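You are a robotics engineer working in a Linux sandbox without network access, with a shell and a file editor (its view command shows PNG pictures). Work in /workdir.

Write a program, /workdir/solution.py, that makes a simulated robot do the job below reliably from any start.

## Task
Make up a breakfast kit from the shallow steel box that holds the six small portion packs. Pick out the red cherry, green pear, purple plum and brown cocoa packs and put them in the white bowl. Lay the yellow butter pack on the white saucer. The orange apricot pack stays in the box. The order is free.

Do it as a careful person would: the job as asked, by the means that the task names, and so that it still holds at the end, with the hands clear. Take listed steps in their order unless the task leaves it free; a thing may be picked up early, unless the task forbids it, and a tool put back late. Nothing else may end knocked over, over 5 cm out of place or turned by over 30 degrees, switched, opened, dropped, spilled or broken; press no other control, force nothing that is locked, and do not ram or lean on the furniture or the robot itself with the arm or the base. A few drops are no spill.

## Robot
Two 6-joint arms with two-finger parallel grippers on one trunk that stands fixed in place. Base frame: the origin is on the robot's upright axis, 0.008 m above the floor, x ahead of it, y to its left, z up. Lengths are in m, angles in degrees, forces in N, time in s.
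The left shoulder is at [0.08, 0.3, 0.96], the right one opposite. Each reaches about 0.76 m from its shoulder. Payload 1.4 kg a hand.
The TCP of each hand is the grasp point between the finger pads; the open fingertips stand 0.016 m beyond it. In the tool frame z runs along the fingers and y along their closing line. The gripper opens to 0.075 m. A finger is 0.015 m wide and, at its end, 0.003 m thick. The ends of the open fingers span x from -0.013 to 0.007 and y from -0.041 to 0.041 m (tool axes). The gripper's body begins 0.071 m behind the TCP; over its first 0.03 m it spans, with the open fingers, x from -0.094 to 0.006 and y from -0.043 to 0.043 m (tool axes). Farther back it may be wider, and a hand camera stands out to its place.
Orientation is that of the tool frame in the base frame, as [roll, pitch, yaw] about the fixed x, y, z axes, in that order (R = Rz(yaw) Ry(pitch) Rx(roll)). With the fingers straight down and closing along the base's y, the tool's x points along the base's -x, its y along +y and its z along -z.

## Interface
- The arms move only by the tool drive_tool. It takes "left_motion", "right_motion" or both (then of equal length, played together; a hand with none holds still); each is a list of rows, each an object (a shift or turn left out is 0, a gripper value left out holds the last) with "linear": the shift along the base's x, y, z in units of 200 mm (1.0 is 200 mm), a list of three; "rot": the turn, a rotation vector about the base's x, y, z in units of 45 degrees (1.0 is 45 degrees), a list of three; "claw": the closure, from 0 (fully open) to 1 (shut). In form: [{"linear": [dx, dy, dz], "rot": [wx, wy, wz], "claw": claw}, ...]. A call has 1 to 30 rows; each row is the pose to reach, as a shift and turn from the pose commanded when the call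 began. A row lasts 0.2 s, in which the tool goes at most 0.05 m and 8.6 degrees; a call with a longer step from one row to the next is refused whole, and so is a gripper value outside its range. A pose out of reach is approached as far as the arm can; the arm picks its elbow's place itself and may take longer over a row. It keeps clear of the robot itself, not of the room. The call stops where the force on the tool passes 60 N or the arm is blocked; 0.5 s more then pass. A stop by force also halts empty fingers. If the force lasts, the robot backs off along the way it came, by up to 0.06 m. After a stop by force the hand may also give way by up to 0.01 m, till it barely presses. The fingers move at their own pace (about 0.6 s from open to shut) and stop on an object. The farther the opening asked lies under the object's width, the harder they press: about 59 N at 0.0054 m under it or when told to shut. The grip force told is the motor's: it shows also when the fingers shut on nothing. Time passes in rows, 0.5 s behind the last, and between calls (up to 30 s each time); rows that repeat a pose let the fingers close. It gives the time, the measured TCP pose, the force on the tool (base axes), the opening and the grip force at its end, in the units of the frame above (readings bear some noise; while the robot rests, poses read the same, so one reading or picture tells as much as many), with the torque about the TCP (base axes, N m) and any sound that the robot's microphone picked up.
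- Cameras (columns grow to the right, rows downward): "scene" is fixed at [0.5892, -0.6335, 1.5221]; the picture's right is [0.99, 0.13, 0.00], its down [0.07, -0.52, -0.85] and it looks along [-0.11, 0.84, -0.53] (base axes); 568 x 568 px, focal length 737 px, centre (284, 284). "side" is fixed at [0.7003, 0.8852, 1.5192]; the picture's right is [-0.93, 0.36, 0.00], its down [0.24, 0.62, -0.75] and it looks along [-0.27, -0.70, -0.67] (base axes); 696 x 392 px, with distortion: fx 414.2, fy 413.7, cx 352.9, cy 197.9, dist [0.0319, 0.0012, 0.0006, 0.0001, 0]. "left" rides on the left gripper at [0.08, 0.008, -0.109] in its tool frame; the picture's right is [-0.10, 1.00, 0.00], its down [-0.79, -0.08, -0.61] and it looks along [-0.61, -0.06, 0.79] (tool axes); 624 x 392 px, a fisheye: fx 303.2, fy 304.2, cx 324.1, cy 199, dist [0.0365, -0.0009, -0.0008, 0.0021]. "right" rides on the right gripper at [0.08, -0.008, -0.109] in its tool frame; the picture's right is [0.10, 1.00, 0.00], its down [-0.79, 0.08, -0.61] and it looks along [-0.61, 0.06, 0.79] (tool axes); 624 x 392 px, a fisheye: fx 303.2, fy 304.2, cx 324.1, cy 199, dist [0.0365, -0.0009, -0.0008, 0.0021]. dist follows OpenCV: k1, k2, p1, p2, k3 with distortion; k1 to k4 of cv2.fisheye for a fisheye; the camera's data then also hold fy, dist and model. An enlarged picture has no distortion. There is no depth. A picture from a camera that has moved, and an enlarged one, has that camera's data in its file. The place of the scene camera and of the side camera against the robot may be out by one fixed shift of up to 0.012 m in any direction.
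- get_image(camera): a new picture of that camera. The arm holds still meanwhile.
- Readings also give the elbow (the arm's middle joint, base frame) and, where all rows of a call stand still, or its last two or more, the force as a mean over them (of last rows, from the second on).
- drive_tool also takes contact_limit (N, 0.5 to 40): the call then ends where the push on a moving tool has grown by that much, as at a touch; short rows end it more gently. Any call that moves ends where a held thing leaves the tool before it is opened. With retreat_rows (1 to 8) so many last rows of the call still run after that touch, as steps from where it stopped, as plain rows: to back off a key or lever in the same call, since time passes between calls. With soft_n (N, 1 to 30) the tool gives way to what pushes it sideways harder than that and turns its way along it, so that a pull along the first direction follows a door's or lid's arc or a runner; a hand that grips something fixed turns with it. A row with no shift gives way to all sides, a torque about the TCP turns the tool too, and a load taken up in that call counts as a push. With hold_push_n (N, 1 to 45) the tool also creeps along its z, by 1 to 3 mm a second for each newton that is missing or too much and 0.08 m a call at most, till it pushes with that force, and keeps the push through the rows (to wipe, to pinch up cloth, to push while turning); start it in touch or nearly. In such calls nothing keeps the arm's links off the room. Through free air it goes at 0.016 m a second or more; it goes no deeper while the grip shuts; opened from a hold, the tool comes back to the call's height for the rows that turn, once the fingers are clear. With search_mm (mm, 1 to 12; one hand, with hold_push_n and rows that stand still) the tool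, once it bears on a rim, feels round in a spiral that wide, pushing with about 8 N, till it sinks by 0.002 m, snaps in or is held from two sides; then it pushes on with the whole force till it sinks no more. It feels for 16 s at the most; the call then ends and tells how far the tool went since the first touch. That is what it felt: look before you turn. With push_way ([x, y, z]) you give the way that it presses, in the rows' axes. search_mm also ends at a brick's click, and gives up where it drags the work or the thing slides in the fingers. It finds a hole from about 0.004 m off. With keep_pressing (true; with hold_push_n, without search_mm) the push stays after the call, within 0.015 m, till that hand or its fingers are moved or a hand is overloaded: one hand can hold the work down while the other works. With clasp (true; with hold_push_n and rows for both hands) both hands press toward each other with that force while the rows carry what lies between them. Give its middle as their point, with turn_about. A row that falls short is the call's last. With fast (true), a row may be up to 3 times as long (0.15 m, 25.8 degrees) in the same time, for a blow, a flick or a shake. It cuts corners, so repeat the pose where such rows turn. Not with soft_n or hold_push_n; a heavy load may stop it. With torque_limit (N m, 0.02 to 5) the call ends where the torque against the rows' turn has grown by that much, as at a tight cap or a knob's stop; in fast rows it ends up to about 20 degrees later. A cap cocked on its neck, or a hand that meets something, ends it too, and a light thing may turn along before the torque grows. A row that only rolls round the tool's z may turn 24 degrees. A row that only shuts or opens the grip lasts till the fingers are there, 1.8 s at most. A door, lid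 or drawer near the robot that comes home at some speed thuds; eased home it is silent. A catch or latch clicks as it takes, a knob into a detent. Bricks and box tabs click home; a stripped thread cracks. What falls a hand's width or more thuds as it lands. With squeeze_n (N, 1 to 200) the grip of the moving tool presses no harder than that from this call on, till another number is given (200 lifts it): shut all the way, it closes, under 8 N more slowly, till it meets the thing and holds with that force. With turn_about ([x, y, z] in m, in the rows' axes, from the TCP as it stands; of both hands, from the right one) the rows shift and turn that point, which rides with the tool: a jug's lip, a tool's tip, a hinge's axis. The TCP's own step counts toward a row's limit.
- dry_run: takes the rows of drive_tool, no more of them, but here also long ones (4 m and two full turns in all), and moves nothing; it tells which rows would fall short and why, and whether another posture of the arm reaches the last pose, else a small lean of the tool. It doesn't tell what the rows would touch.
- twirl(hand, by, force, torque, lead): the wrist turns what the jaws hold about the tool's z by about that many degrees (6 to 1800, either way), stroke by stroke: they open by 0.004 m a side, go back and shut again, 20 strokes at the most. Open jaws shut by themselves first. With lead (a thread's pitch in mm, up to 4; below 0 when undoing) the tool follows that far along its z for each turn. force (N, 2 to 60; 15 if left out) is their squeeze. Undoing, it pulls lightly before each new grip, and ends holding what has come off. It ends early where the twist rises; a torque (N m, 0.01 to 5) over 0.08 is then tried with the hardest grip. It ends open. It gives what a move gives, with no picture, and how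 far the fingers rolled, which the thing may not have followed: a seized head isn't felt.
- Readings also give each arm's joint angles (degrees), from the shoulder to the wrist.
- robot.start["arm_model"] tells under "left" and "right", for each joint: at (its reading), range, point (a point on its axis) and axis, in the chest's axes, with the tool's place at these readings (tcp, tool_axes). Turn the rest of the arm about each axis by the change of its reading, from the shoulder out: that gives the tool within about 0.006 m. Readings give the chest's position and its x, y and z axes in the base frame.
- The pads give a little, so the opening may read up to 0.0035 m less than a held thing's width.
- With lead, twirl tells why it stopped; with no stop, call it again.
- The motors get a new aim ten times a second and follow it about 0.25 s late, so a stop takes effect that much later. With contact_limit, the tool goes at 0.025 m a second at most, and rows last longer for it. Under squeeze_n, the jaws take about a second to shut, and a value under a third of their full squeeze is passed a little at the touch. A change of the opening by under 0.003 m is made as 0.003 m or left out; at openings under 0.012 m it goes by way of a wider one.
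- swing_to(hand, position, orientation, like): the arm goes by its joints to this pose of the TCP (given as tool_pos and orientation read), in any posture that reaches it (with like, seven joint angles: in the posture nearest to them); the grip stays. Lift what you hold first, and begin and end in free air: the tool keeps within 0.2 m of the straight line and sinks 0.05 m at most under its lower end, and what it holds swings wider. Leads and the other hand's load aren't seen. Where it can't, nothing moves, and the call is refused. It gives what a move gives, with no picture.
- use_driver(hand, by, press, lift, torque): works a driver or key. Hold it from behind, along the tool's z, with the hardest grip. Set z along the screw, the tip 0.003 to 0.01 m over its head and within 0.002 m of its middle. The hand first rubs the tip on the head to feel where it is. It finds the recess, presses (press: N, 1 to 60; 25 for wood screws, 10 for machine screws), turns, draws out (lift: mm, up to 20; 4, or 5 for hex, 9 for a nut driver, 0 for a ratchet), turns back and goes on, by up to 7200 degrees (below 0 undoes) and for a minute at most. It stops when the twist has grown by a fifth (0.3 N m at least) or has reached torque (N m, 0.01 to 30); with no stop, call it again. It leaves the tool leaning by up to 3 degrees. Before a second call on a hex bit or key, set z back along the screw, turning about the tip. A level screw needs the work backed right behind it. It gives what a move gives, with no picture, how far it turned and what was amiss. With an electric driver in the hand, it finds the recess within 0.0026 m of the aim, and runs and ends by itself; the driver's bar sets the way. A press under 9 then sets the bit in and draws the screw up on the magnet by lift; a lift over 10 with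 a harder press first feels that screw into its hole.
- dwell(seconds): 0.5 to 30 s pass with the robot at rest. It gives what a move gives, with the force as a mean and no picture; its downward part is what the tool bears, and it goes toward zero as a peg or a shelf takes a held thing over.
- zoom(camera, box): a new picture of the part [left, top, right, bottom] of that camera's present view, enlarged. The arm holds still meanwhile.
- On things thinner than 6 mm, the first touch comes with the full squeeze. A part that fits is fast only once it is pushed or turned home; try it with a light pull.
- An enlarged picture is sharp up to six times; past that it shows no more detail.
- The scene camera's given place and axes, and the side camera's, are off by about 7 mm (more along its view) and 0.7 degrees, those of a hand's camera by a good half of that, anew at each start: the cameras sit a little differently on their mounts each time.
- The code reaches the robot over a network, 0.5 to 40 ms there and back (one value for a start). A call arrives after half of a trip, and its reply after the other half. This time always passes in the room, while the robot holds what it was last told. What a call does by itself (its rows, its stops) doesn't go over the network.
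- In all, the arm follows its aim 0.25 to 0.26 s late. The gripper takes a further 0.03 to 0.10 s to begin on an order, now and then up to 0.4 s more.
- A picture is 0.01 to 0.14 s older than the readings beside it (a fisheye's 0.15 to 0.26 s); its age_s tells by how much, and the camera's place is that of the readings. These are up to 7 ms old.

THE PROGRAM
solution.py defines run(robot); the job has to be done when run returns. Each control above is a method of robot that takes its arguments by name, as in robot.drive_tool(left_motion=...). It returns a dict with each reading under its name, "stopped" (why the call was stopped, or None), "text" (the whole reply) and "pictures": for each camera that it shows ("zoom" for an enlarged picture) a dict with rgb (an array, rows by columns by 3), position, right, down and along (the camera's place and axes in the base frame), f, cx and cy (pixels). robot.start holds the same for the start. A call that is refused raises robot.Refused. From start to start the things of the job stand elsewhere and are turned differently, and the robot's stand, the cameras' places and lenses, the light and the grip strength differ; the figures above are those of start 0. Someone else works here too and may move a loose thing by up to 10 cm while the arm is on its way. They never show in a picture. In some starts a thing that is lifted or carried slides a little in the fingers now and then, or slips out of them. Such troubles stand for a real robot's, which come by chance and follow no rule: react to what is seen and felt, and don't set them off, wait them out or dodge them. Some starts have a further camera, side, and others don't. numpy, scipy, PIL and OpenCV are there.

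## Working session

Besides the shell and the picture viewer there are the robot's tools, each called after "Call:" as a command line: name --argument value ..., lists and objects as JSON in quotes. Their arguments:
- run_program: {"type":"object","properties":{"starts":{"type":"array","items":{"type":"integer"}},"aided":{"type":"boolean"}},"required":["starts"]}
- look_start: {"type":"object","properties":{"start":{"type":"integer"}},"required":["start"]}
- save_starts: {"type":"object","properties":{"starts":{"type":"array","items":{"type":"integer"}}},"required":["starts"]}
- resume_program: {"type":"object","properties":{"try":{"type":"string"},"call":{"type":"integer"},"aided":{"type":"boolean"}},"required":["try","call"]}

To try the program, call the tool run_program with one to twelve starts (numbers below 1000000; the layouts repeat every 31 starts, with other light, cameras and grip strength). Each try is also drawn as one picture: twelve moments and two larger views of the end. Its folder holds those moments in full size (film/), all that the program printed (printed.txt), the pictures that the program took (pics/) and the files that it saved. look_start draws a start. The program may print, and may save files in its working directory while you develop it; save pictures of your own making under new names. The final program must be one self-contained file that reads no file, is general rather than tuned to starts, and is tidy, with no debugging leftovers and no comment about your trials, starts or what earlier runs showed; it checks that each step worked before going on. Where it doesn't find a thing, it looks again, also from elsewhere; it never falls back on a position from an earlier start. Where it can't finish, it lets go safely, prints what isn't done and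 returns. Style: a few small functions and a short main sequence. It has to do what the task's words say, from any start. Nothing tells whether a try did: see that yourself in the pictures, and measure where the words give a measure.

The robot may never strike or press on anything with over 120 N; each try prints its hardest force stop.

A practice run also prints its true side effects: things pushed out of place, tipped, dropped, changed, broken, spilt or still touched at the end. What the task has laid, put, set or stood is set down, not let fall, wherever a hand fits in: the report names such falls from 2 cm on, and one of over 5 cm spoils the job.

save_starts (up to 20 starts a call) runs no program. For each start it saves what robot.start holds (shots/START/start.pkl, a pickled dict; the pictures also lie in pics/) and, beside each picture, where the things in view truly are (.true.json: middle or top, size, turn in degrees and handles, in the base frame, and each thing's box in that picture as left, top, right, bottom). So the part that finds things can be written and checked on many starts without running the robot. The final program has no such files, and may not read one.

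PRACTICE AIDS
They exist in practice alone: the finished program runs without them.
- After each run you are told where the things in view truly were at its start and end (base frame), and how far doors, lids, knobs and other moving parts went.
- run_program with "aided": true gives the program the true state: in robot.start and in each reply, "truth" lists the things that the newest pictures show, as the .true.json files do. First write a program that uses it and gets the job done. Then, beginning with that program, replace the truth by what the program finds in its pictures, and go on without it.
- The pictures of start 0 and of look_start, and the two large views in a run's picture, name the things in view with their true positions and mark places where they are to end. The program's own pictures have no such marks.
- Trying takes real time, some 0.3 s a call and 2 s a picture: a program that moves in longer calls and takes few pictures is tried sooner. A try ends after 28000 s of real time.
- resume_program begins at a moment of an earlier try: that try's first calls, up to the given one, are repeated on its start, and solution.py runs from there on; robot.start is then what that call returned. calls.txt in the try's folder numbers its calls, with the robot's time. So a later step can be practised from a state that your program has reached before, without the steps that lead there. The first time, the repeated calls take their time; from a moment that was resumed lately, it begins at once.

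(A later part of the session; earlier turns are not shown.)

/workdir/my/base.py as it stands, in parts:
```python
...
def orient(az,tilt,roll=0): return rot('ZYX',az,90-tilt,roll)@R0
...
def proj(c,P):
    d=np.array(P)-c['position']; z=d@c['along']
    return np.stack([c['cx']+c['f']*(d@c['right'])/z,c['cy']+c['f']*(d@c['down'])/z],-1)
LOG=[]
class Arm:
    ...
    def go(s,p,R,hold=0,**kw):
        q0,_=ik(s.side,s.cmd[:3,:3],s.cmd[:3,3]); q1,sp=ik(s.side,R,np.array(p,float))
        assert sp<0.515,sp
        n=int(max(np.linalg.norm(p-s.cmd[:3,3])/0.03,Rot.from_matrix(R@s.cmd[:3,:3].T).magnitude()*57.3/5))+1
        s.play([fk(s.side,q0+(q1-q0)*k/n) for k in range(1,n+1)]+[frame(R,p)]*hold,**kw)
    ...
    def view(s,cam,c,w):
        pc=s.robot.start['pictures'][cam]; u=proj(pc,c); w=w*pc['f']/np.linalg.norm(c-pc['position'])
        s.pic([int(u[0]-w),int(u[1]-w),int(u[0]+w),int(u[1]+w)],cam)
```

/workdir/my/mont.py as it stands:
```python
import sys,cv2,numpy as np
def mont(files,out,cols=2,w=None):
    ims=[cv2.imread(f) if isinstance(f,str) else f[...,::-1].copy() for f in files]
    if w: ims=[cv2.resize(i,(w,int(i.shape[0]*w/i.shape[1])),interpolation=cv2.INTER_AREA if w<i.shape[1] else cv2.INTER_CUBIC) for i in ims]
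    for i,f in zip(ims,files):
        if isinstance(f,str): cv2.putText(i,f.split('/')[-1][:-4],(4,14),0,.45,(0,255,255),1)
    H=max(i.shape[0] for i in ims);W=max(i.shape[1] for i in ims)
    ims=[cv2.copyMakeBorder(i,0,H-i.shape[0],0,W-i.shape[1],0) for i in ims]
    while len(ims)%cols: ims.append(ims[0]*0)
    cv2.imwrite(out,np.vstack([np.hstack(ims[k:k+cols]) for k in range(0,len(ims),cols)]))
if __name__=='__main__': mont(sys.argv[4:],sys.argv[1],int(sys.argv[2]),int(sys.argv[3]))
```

```bash
cd /workdir; head -42 runs/005_start0/printed.txt | cut -c1-150; ls runs/005_start0/pics/*.png | xargs -n1 basename | tr '\n' ' '; P=runs/005_start0/pics; python3 my/mont.py my/a.png 3 560 $P/00[1-6]_zoom.png;  python3 my/mont.py my/b.png 4 400 $(ls $P/*_zoom.png | sed -n '7,13p;19,26p')
```

```text
(array([ -0.25862428, -63.5234678 ,  78.81809901,  61.74714186,
        -0.29522835,   0.34134698]), np.float64(0.398979726242122)) [0.3, 26.4, 0.0, 92.6, 61.7, 89.7, -0.3]
go 1.4 cmd [0.42 0.3  0.98] err [-0.7 -1.4 -6.4] [-0.2  0.9 -0.2] F [-2.5, -1.6, -3.7] 0.075 0.0  
dwell 2.9 cmd [0.42 0.3  0.98] err [-0.7 -1.5 -6.5] [-0.2  0.9 -0.2] F [0.0, -0.4, -1.8] 0.075 0.1  
go 4.2 cmd [0.51 0.23 0.96] err [-0.9  0.9  4.4] [-0.2 -0.6 -0.1] F [-10.9, 1.6, -4.6] 0.075 0.1  
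dwell 5.7 cmd [0.51 0.23 0.96] err [-0.8  0.8  4.3] [-0.3 -0.6 -0.2] F [-6.1, 1.8, -1.8] 0.075 0.0  
go 7.2 cmd [0.544 0.31  0.913] err [ 0.2 -0.7 -5.2] [0.1 0.6 0. ] F [1.8, -0.2, 0.4] 0.075 0.0  
dwell 8.7 cmd [0.544 0.31  0.913] err [ 0.2 -0.3 -5.2] [0.1 0.6 0.1] F [4.6, -0.4, 0.1] 0.075 0.1  
go 9.8 cmd [0.545 0.23  0.913] err [0.  0.6 3.4] [-0.2 -0.5 -0.3] F [0.7, 0.8, 0.1] 0.075 0.1  
dwell 11.3 cmd [0.545 0.23  0.913] err [0.  0.5 3.2] [-0.2 -0.5 -0.3] F [-3.2, 1.1, -0.2] 0.075 0.1  
go 12.4 cmd [0.545 0.15  0.913] err [-3.3  0.6  2. ] [-0.1  0.2 -0.1] F [-3.0, 1.3, -0.5] 0.075 0.1  
dwell 13.9 cmd [0.545 0.15  0.913] err [-3.4  0.3  2. ] [-0.1  0.3 -0.2] F [-4.8, 1.5, -1.2] 0.075 0.0  
go 15.1 cmd [0.62  0.14  0.913] err [-3.1 -1.   4.7] [-0.4  0.3  0.1] F [-10.8, 3.4, -2.4] 0.075 0.1  
dwell 16.6 cmd [0.62  0.14  0.913] err [-3.  -1.1  5. ] [-0.4  0.3  0.1] F [-6.6, 1.2, -0.9] 0.075 0.0  
go 17.9 cmd [0.62  0.23  0.913] err [ 0.1 -0.1 -7.4] [0.1 0.7 0.3] F [11.8, -2.3, 1.0] 0.075 0.0  
dwell 19.4 cmd [0.62  0.23  0.913] err [ 0.   0.1 -7.8] [0.1 0.7 0.3] F [7.3, -1.7, 0.3] 0.075 0.0  
go 20.7 cmd [0.619 0.32  0.913] err [-0.9 -1.1 -7. ] [-0.1  0.8  0.2] F [1.7, -0.4, -0.9] 0.075 0.0  
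dwell 22.2 cmd [0.619 0.32  0.913] err [-0.9 -0.8 -6.9] [-0.1  0.8  0.2] F [5.3, -1.5, 0.3] 0.075 0.1  
go 23.6 cmd [0.62  0.23  0.913] err [-0.8  1.   1.5] [-0.2 -0.4 -0.5] F [-7.7, 1.4, -1.8] 0.075 0.1  
dwell 25.1 cmd [0.62  0.23  0.913] err [-0.9  0.9  1.9] [-0.2 -0.4 -0.5] F [-5.2, 0.5, -1.0] 0.075 0.0  
go 26.1 cmd [0.62  0.232 0.913] err [-0.7  0.2  1.8] [-0.2 -0.4 -0.4] F [-3.6, 1.1, -1.0] 0.075 0.0  
go 27.0 cmd [0.62  0.234 0.913] err [-0.7 -1.   1.8] [-0.2 -0.4 -0.3] F [-4.9, 0.1, -1.2] 0.075 0.1  
go 27.9 cmd [0.62  0.236 0.913] err [-0.6 -2.3  1.8] [-0.2 -0.4 -0.3] F [-3.0, -0.8, -0.3] 0.075 0.0  
go 28.8 cmd [0.62  0.238 0.913] err [-0.4 -2.3  2. ] [-0.2 -0.4 -0.1] F [-3.2, -0.8, 0.0] 0.075 0.0  
go 29.7 cmd [0.62  0.236 0.913] err [-0.5 -0.7  2. ] [-0.2 -0.4 -0.1] F [-1.3, 0.0, 0.4] 0.075 0.1  
go 30.6 cmd [0.62  0.234 0.913] err [-0.4  0.4  1.9] [-0.2 -0.4 -0.2] F [-4.7, 1.1, -1.5] 0.075 0.0  
go 31.5 cmd [0.62  0.232 0.913] err [-0.6  0.9  1.7] [-0.2 -0.4 -0.3] F [-4.1, 1.4, -0.2] 0.075 0.0  
go 32.4 cmd [0.62  0.23  0.913] err [-0.5  2.2  2.3] [-0.2 -0.4 -0.4] F [-4.6, 1.0, -0.1] 0.075 0.1  
go 33.4 cmd [0.62  0.228 0.913] err [-0.3  1.8  3.4] [-0.2 -0.5 -0.4] F [-6.5, 1.1, -1.6] 0.075 0.0  
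go 34.3 cmd [0.62  0.226 0.913] err [-0.2  2.   4.1] [-0.2 -0.6 -0.4] F [-7.8, 1.9, -2.1] 0.075 0.2  
go 35.2 cmd [0.62  0.23  0.913] err [ 0.1 -0.3  4.1] [-0.2 -0.6 -0.3] F [-3.4, 1.1, 0.3] 0.075 0.0  
go 36.1 cmd [0.622 0.23  0.913] err [-0.3 -0.2  4.4] [-0.2 -0.7 -0.3] F [-10.6, 0.8, -2.2] 0.075 0.0  
go 37.0 cmd [0.624 0.23  0.913] err [-0.2 -0.8  4.3] [-0.2 -0.7 -0.3] F [-5.6, 1.2, -1.3] 0.075 0.1  
go 37.9 cmd [0.626 0.23  0.913] err [-0.2 -0.7  4.7] [-0.2 -0.8 -0.2] F [-6.0, 0.5, -1.4] 0.075 0.1  
go 38.9 cmd [0.628 0.23  0.913] err [-0.4 -1.1  4.6] [-0.2 -0.8 -0.2] F [-8.4, 0.8, -2.6] 0.075 0.0  
go 39.8 cmd [0.626 0.23  0.913] err [ 1.3 -1.1  4.4] [-0.2 -0.8 -0.2] F [1.8, 0.6, 0.3] 0.075 0.0  
go 40.7 cmd [0.624 0.23  0.913] err [-0.1 -0.5 -1.5] [-0.2  0.1 -0.2] F [3.3, 0.2, 1.0] 0.075 0.1  
go 41.6 cmd [0.622 0.23  0.913] err [ 0.1 -0.7 -4.2] [-0.1  0.4 -0.3] F [7.7, -1.8, 0.3] 0.075 0.0  
go 42.5 cmd [0.62  0.23  0.913] err [-0.6 -0.3 -7.6] [-0.1  0.8 -0.3] F [5.8, -0.4, 0.7] 0.075 0.0  
go 43.4 cmd [0.618 0.23  0.913] err [-1.   0.2 -7.6] [-0.1  0.9 -0.3] F [6.4, -0.2, 0.6] 0.075 0.1  
go 44.3 cmd [0.616 0.23  0.913] err [-0.8 -0.1 -7.3] [ 0.   0.9 -0.3] F [6.6, -0.1, 0.2] 0.075 0.0  
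go 45.2 cmd [0.62  0.23  0.913] err [-2.   0.1 -3.4] [-0.1  0.4 -0.3] F [-3.1, 0.8, -1.2] 0.075 0.0  
000_left.png 000_right.png 000_scene.png 000_side.png 001_zoom.png 002_zoom.png 003_zoom.png 004_zoom.png 005_zoom.png 006_zoom.png 012_left.png 013_zoom.png 016_zoom.png 020_zoom.png 023_zoom.png 027_zoom.png 030_zoom.png 034_zoom.png 050_zoom.png 064_zoom.png 078_zoom.png 080_left.png 081_zoom.png 084_left.png 085_zoom.png 087_zoom.png 088_zoom.png 090_zoom.png 093_zoom.png 095_zoom.png 097_zoom.png 099_zoom.png 102_zoom.png 
```

View /workdir/my/a.png

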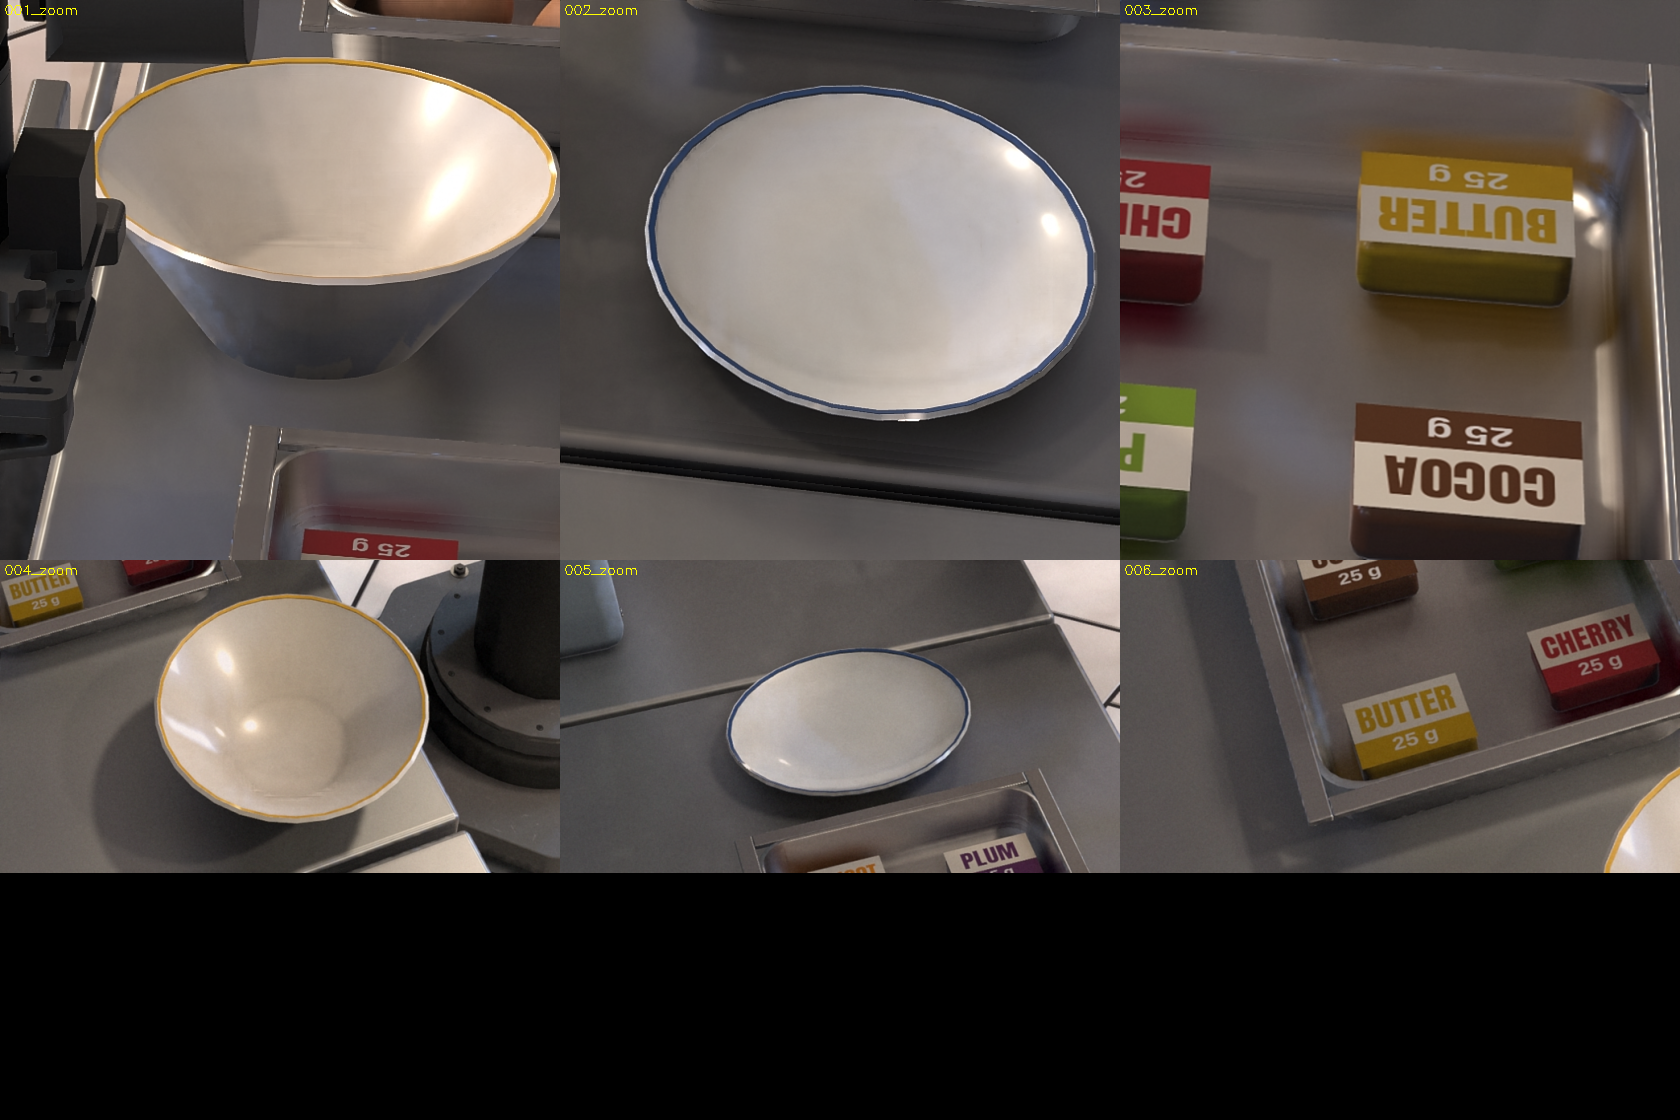

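View /workdir/my/b.png

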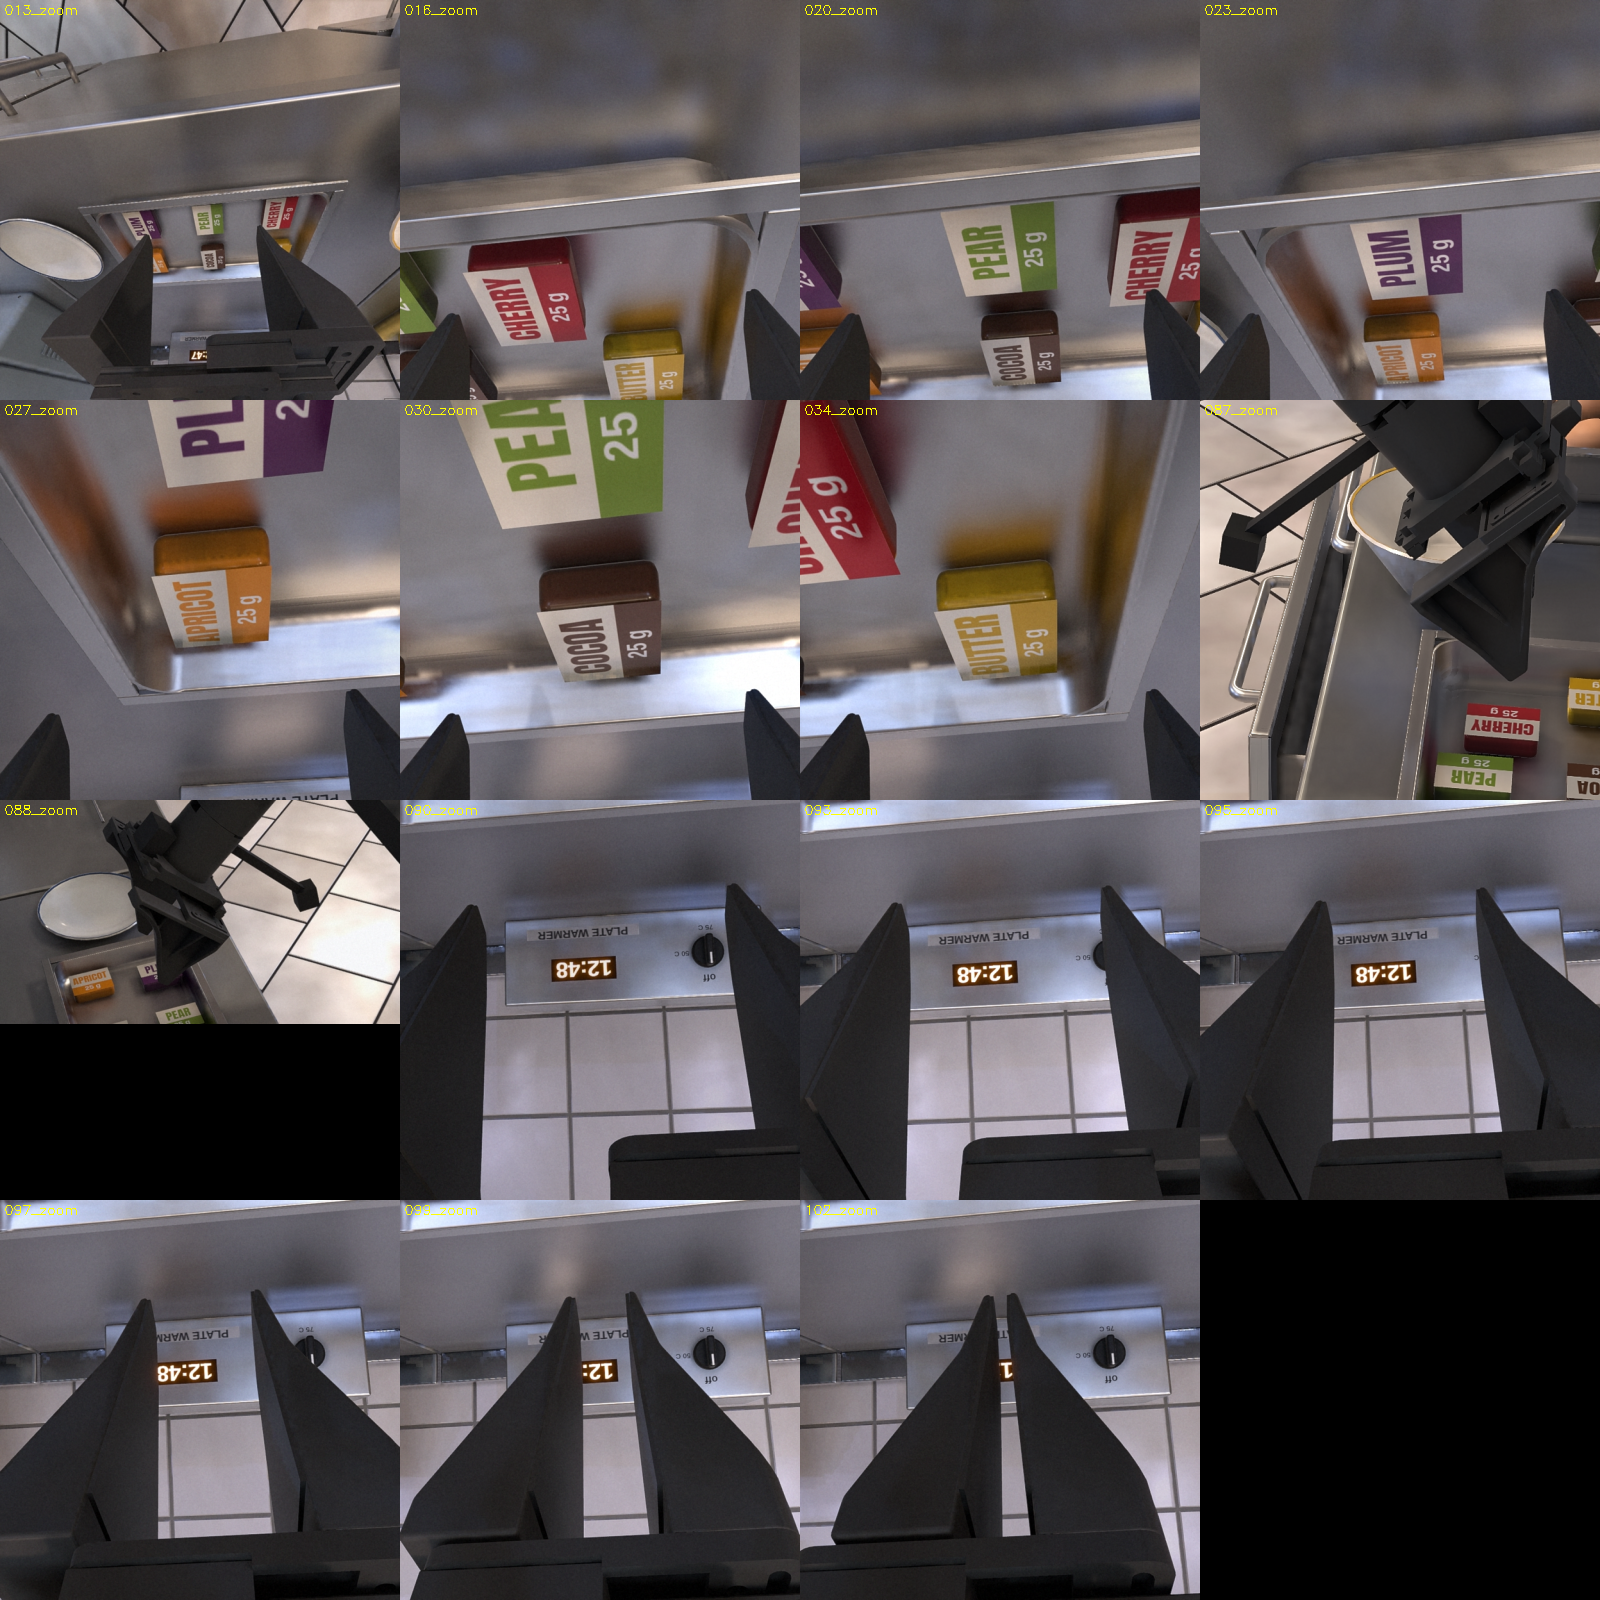

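```bash
cd /workdir; cat > my/e3.py <<'E'
def run(robot):
    a=Arm(robot,'left')
    T={t['name'].split()[0]:np.array(t['centre']) for t in robot.start['truth']}
    a.go([0.25,0.55,0.98],orient(20,0),claw=0)
    for n in ('cherry','pear','plum','apricot','cocoa','butter'): a.view('scene',T[n],0.06)
    a.view('scene',T['pear']/2+T['cocoa']/2,0.15)
    a.view('scene',T['cereal'],0.1)
    a.view('scene',T['saucer'],0.1)
    pickle.dump(LOG,open('log.pkl','wb'))
E
cat my/base.py my/e3.py > solution.py
```

```text
(no output)
```

Call:
run_program --starts '[19]' --aided true

```text
start 19: the program ran to its end; ended at 3 s after 10 calls; force stops 0; side effects: none; picture: runs/006_start19/film.png
truly, at the start (base frame, m): cherry portion middle [0.603, 0.208, 0.875], turned 173.0 degrees; cereal bowl middle [0.627, 0.381, 0.893], turned 176.0 degrees; pear portion middle [0.594, 0.129, 0.875], turned 173.0 degrees; plum portion middle [0.585, 0.049, 0.875], turned 173.0 degrees; cocoa portion middle [0.669, 0.12, 0.875], turned 173.0 degrees; butter portion middle [0.679, 0.209, 0.875], turned 173.0 degrees; saucer middle [0.673, -0.125, 0.874], turned 95.0 degrees; probe thermometer middle [0.517, -0.424, 0.875], turned -97.0 degrees; probe thermometer switch middle [0.479, -0.527, 0.873], turned to -0.0 degrees (shut 0.0, open 44.0); ice maker switch middle [0.679, -0.304, 0.944], turned to -0.0 degrees (shut 0.0, open 44.0); fruit pan middle [0.634, 0.124, 0.879], turned -97.0 degrees; salad counter top drawer middle [0.625, -0.439, 0.681], slid to 0.0 (shut 0.0, open 0.46); egg middle [0.645, 0.553, 0.887], turned 178.0 degrees; apricot portion middle [0.658, 0.03, 0.875], turned 173.0 degrees; egg middle [0.704, 0.536, 0.888], turned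 173.0 degrees; egg middle [0.653, 0.628, 0.887], turned 178.0 degrees
truly, at the end (base frame, m): cherry portion middle [0.603, 0.208, 0.875], turned 173.0 degrees; cereal bowl middle [0.627, 0.381, 0.893], turned 176.0 degrees; pear portion middle [0.594, 0.129, 0.875], turned 173.0 degrees; plum portion middle [0.585, 0.049, 0.875], turned 173.0 degrees; cocoa portion middle [0.669, 0.12, 0.875], turned 173.0 degrees; butter portion middle [0.679, 0.209, 0.875], turned 173.0 degrees; saucer middle [0.673, -0.125, 0.874], turned 95.0 degrees; probe thermometer middle [0.517, -0.424, 0.875], turned -97.0 degrees; probe thermometer switch middle [0.479, -0.527, 0.873], turned to -0.0 degrees (shut 0.0, open 44.0); ice maker switch middle [0.679, -0.304, 0.944], turned to -0.0 degrees (shut 0.0, open 44.0); salad counter top drawer middle [0.625, -0.439, 0.681], slid to 0.0 (shut 0.0, open 0.46); egg middle [0.645, 0.553, 0.887], turned 178.0 degrees; apricot portion middle [0.658, 0.03, 0.875], turned 173.0 degrees; egg middle [0.653, 0.628, 0.887], turned 178.0 degrees; blending pot middle [0.564, -0.704, 0.919], turned 173.0 degrees
truly, parts that move: probe thermometer switch turns from 0 (shut) to 44 (open) degrees: -0 at the start, -0 to -0 on the way, -0 at the end; ice maker switch turns from 0 (shut) to 44 (open) degrees: -0 at the start, -0 to -0 on the way, -0 at the end; salad counter top drawer slides from 0 (shut) to 460 (open) mm: 0 at the start, 0 to 0 on the way, 0 at the end
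go 2.8 cmd [0.25 0.55 0.98] err [-0.9 -1.1 -5.7] [-0.4  0.6  0. ] F [-0.7, -1.5, -1.8] 0.075 0.0
```

```bash
cd /workdir; P=$(ls -d runs/*_start19|tail -1)/pics; python3 my/mont.py my/a.png 3 0 $(ls $P/*_zoom.png | head -9); ls $P
```

```text
000_left.json
000_left.png
000_right.json
000_right.png
000_scene.json
000_scene.png
000_side.json
000_side.png
002_zoom.json
002_zoom.png
003_zoom.json
003_zoom.png
004_zoom.json
004_zoom.png
005_zoom.json
005_zoom.png
006_zoom.json
006_zoom.png
007_zoom.json
007_zoom.png
008_zoom.json
008_zoom.png
009_zoom.json
009_zoom.png
010_zoom.json
010_zoom.png
```

View /workdir/my/a.png

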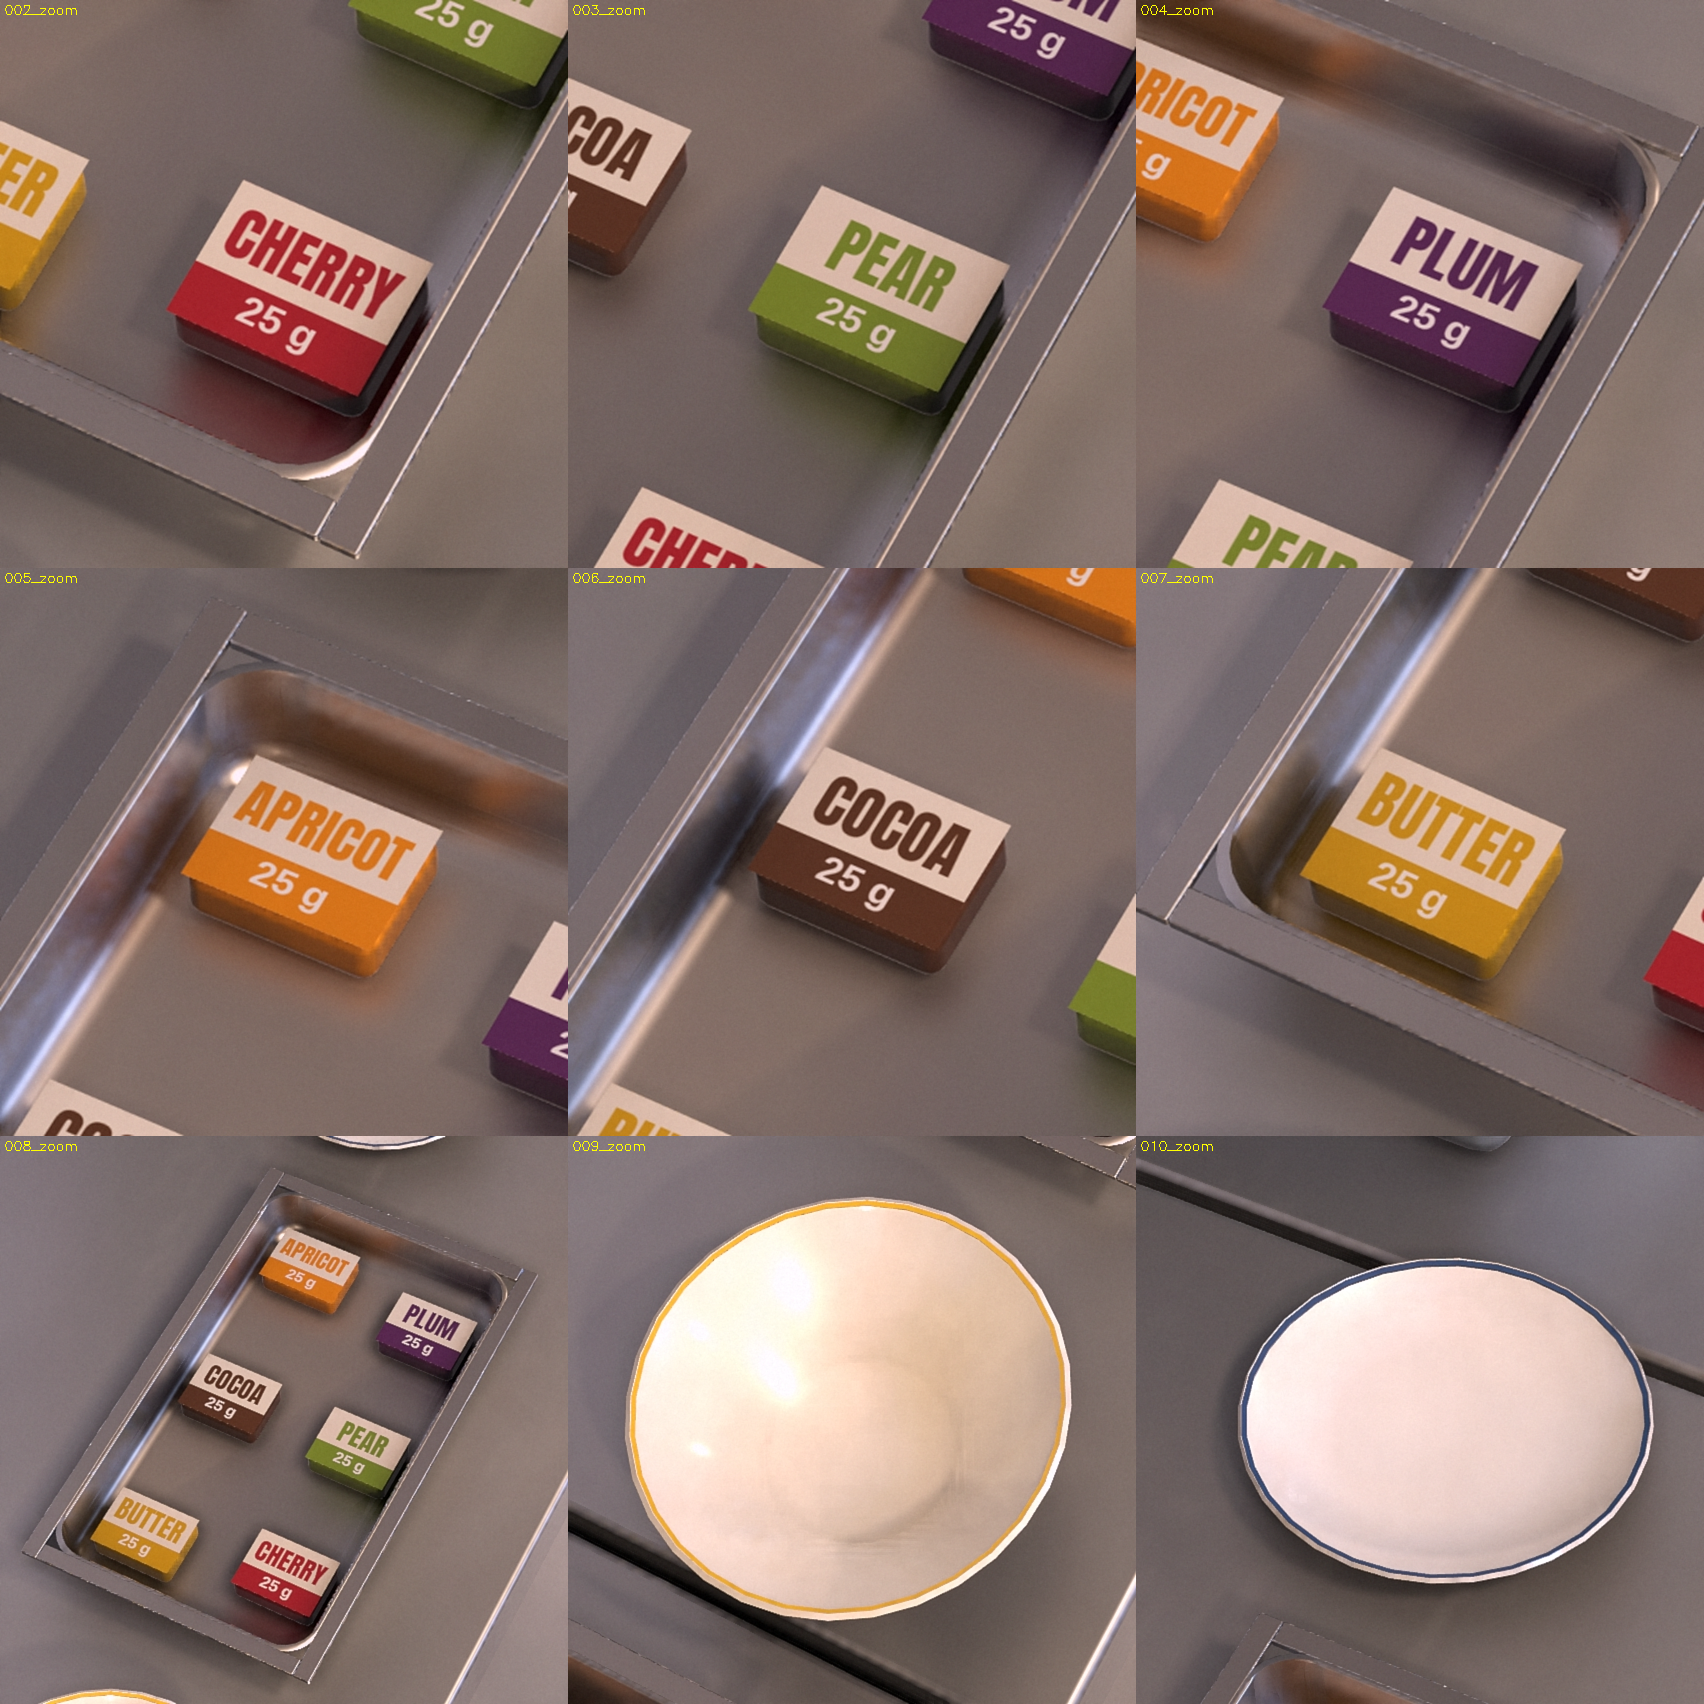

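```bash
cd /workdir; cat > my/tmpl.py <<'E'
import sys;sys.path.insert(0,'my')
from base import *
L=[l for l in pickle.load(open('runs/006_start19/log.pkl','rb')) if l[0]=='pic']
C={'cherry':[(244,181),(433,264),(360,396),(167,311)],'pear':[(254,186),(441,266),(372,392),(181,310)],'plum':[(258,187),(446,265),(377,385),(187,306)],
'apricot':[(256,187),(443,263),(372,382),(181,306)],'cocoa':[(257,179),(443,258),(374,382),(183,302)],'butter':[(246,180),(430,261),(358,390),(165,307)]}
def back(c,uv,z):
    uv=np.array(uv,float);d=c['along']+np.outer((uv[:,0]-c['cx'])/c['f'],c['right'])+np.outer((uv[:,1]-c['cy'])/c['f'],c['down'])
    return c['position']+d*((z-c['position'][2])/d[:,2])[:,None]
ims=[];out={}
for (n,uv),l in zip(C.items(),L):
    c=l[3];P=back(c,uv,0.883)
    print(n,P.mean(0).round(4),[round(np.linalg.norm(P[i]-P[(i+1)%4])*1000,2) for i in range(4)],np.degrees(np.arctan2(*(P[1]-P[0]+P[2]-P[3])[1::-1])))
    W,H=352,264
    M=cv2.getPerspectiveTransform(np.float32(uv),np.float32([(0,0),(W,0),(W,H),(0,H)])-0.5+12)
    im=cv2.warpPerspective(c['rgb'],M,(W+24,H+24),flags=cv2.INTER_CUBIC); ims.append(im); out[n]=im[12:-12,12:-12]
    print('  ink',np.median(out[n][200:250,20:60].reshape(-1,3),0),'white',np.median(out[n][5:18,20:300].reshape(-1,3),0))
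pickle.dump(out,open('my/tmpl.pkl','wb'))
for im in ims: cv2.rectangle(im,(11,11),(364,276),(0,255,255),1)
from mont import mont
mont(ims,'my/a.png',3)
c=L[6][3]
P=back(c,[(277,1167-1136),(538,1274-1136),(310,1683-1136),(22,1552-1136)],0.894);print('tray',P.mean(0),[round(np.linalg.norm(P[i]-P[(i+1)%4])*1000,2) for i in range(4)])
print([t for t in L[6][4] if 'pan' in t['name'] or 'pear' in t['name']])
# top-down of the tray
ctr=P.mean(0);a=np.radians(-7.4);u=np.array([np.cos(a),np.sin(a),0]);v=np.array([-u[1],u[0],0])
g=np.mgrid[-100:100:0.25,-150:150:0.25]/1000
G=ctr+g[0][...,None]*u+g[1][...,None]*v
m=proj(c,G).astype('f4');im=cv2.remap(c['rgb'],m[...,0],m[...,1],cv2.INTER_CUBIC)
for k in range(0,1200,40): im[396:404,k]=(0,255,0)
for k in range(0,800,40): im[k,596:604]=(0,255,0)
cv2.imwrite('my/b.png',im[...,::-1])
E
python3 my/tmpl.py
```

```text
cherry [0.5986 0.2108 0.883 ] [np.float64(44.2), np.float64(33.42), np.float64(44.59), np.float64(33.64)] 173.05887304354903
  ink [164.  35.  43.] white [222. 188. 171.]
pear [0.5883 0.131  0.883 ] [np.float64(44.19), np.float64(33.35), np.float64(44.6), np.float64(33.56)] 172.79165567020596
  ink [115. 122.  42.] white [214. 183. 169.]
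plum [0.5782 0.0512 0.883 ] [np.float64(44.14), np.float64(33.02), np.float64(44.1), np.float64(33.24)] 172.67385211623187
  ink [88. 40. 78.] white [218. 187. 176.]
apricot [0.6516 0.0319 0.883 ] [np.float64(44.38), np.float64(33.16), np.float64(44.61), np.float64(33.78)] 173.2948334006904
  ink [205. 111.  25.] white [211. 182. 169.]
cocoa [0.6628 0.1215 0.883 ] [np.float64(44.43), np.float64(32.91), np.float64(44.94), np.float64(33.4)] 173.14234679897416
  ink [87. 49. 35.] white [222. 191. 176.]
butter [0.6747 0.211  0.883 ] [np.float64(44.1), np.float64(32.96), np.float64(45.46), np.float64(33.62)] 173.39250881594802
  ink [186. 127.  28.] white [222. 190. 174.]
tray [0.62727093 0.12588331 0.894     ] [np.float64(159.25), np.float64(266.3), np.float64(162.72), np.float64(267.61)]
[{'name': 'pear portion', 'centre': [0.594, 0.129, 0.875], 'size': [0.044, 0.034, 0.015], 'yaw': 173.0, 'tilt': 0, 'foot_top_z': [0.868, 0.883]}]
```

View /workdir/my/a.png

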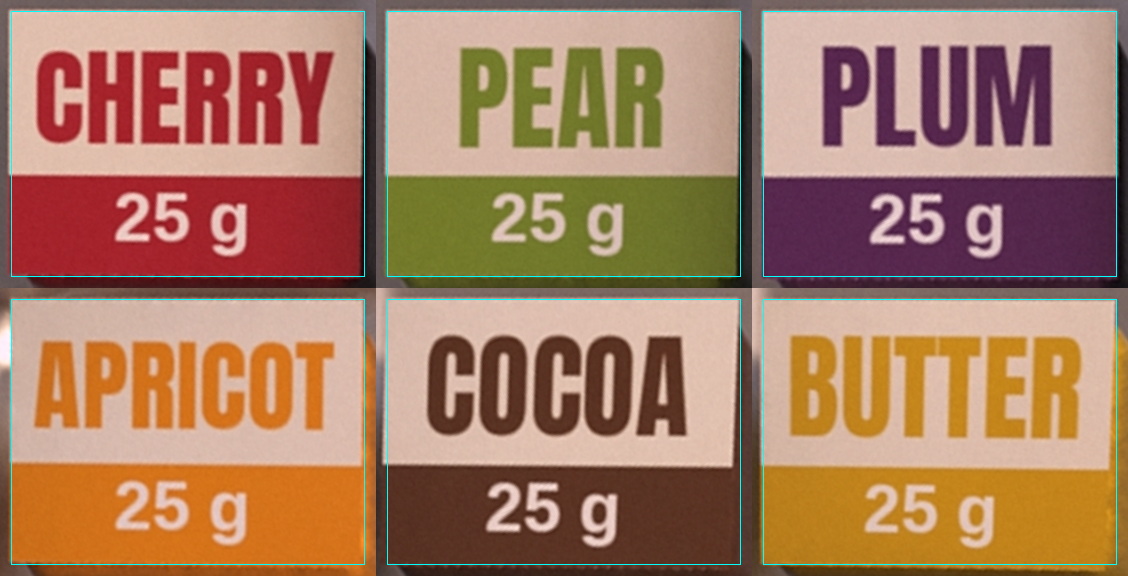

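View /workdir/my/b.png

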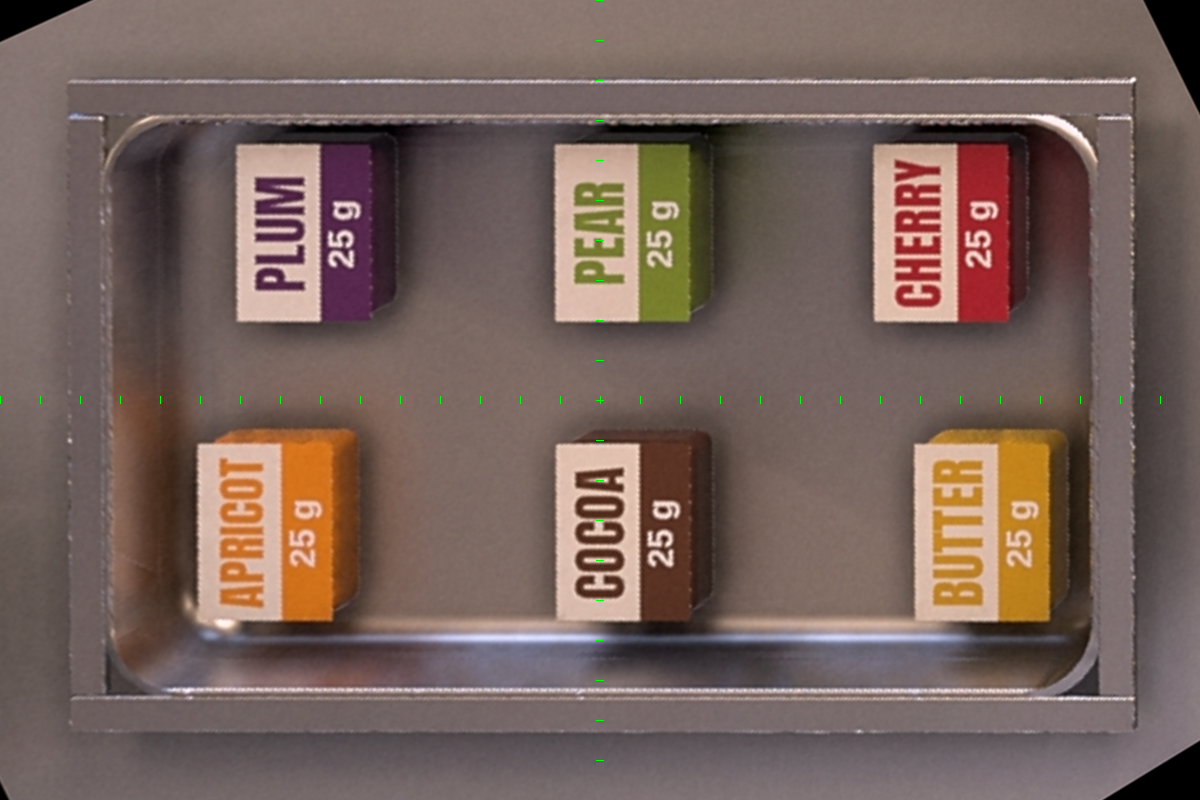

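```bash
cd /workdir; cat > my/tmpl2.py <<'E'
import sys;sys.path.insert(0,'my')
from base import *
import base64
L=[l for l in pickle.load(open('runs/006_start19/log.pkl','rb')) if l[0]=='pic']
ctr={'cherry':[0.5986,0.2108],'pear':[0.5883,0.131],'plum':[0.5782,0.0512],'apricot':[0.6516,0.0319],'cocoa':[0.6628,0.1215],'butter':[0.6747,0.211]}
def warp(c,p,yaw,Lx,Wy,nx,ny,m=0):
    a=np.radians(yaw);u=np.array([np.cos(a),np.sin(a),0]);v=np.array([u[1],-u[0],0])
    X,Y=np.meshgrid((np.arange(-m,nx+m)+.5)/nx-.5,(np.arange(-m,ny+m)+.5)/ny-.5)
    G=np.array([*p,0.883])+X[...,None]*u*Lx+Y[...,None]*v*Wy
    mm=proj(c,G).astype('f4')-0.5;return cv2.remap(c['rgb'],mm[...,0],mm[...,1],cv2.INTER_CUBIC),u,v
def edge(prof,lo,hi,s):
    g=s*np.diff(cv2.GaussianBlur(prof[None].astype('f4'),(0,0),1.2)[0]);i=lo+np.argmax(g[lo:hi]);return i+1+0.5*(g[i-1]-g[i+1])/(g[i-1]-2*g[i]+g[i+1])
out={};rows=[]
for (n,p),l in zip(ctr.items(),L):
    c=l[3];p=np.array(p);yaw=173.;Lx,Wy=.0443,.0333
    for it in range(3):
        im,u,v=warp(c,p,yaw,Lx,Wy,352,264,20);f=im.min(2).astype(float)
        le=edge(f[40:170].mean(0),8,32,1)-20;ri=edge(f[40:170].mean(0),360,384,-1)-20
        t1=edge(f[:,40:190].mean(1),8,32,1)-20;t2=edge(f[:,200:350].mean(1),8,32,1)-20
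        b1=edge(f[:,40:190].mean(1),175,195,-1)-20;b2=edge(f[:,200:350].mean(1),175,195,-1)-20
        p=p+u[:2]*((le+ri)/2-176)/352*Lx+v[:2]*((b1+b2)/2-165)/264*Wy; yaw-=np.degrees(((t2-t1)+(b2-b1))/2/160)
    print(n,p.round(4),round(yaw,2),'len',round((ri-le)/352*44.3,2),'band',round((b1+b2-t1-t2)/2/264*33.3,2))
    im,_,_=warp(c,p,yaw,Lx,Wy,352,264);f=im.min(2).astype('f4')
    wh=cv2.GaussianBlur(f[6:22].mean(0)[None],(0,0),3);ink=np.median(f[200:250,20:60])
    t=np.clip((f-ink)/(wh-ink),0,1);t[:12]=1;t[:165,:12]=1;t[:165,-12:]=1;t[160:165]=1;t[165:172]=0;t[165:,:60]=0;t[165:,-60:]=0;t[-10:]=0
    out[n]=cv2.resize(t,(96,72),interpolation=cv2.INTER_AREA)
low=np.mean([t[45:] for t in out.values()],0)
names=['cherry','pear','plum','cocoa','butter','apricot']
B=np.vstack([np.vstack([out[n][:45],low]) for n in names])>0.5
import zlib,lzma
z=zlib.compress(np.packbits(B).tobytes(),9);print(len(z))
open('my/labels.txt','w').write(base64.b64encode(z).decode())
cv2.imwrite('my/a.png',cv2.resize(np.hstack(B.reshape(6,72,96)).astype('u1')*255,None,fx=2,fy=2,interpolation=0))
E
python3 my/tmpl2.py; wc -c my/labels.txt
```

```text
cherry [0.5988 0.2107] 172.78 len 44.59 band 20.99
pear [0.5884 0.1309] 172.81 len 44.56 band 20.96
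plum [0.578  0.0512] 172.81 len 44.55 band 20.96
apricot [0.6517 0.0318] 172.83 len 44.66 band 20.95
cocoa [0.6634 0.1214] 172.81 len 44.55 band 20.95
butter [0.6751 0.2111] 172.78 len 44.57 band 20.97
707
944 my/labels.txt
```

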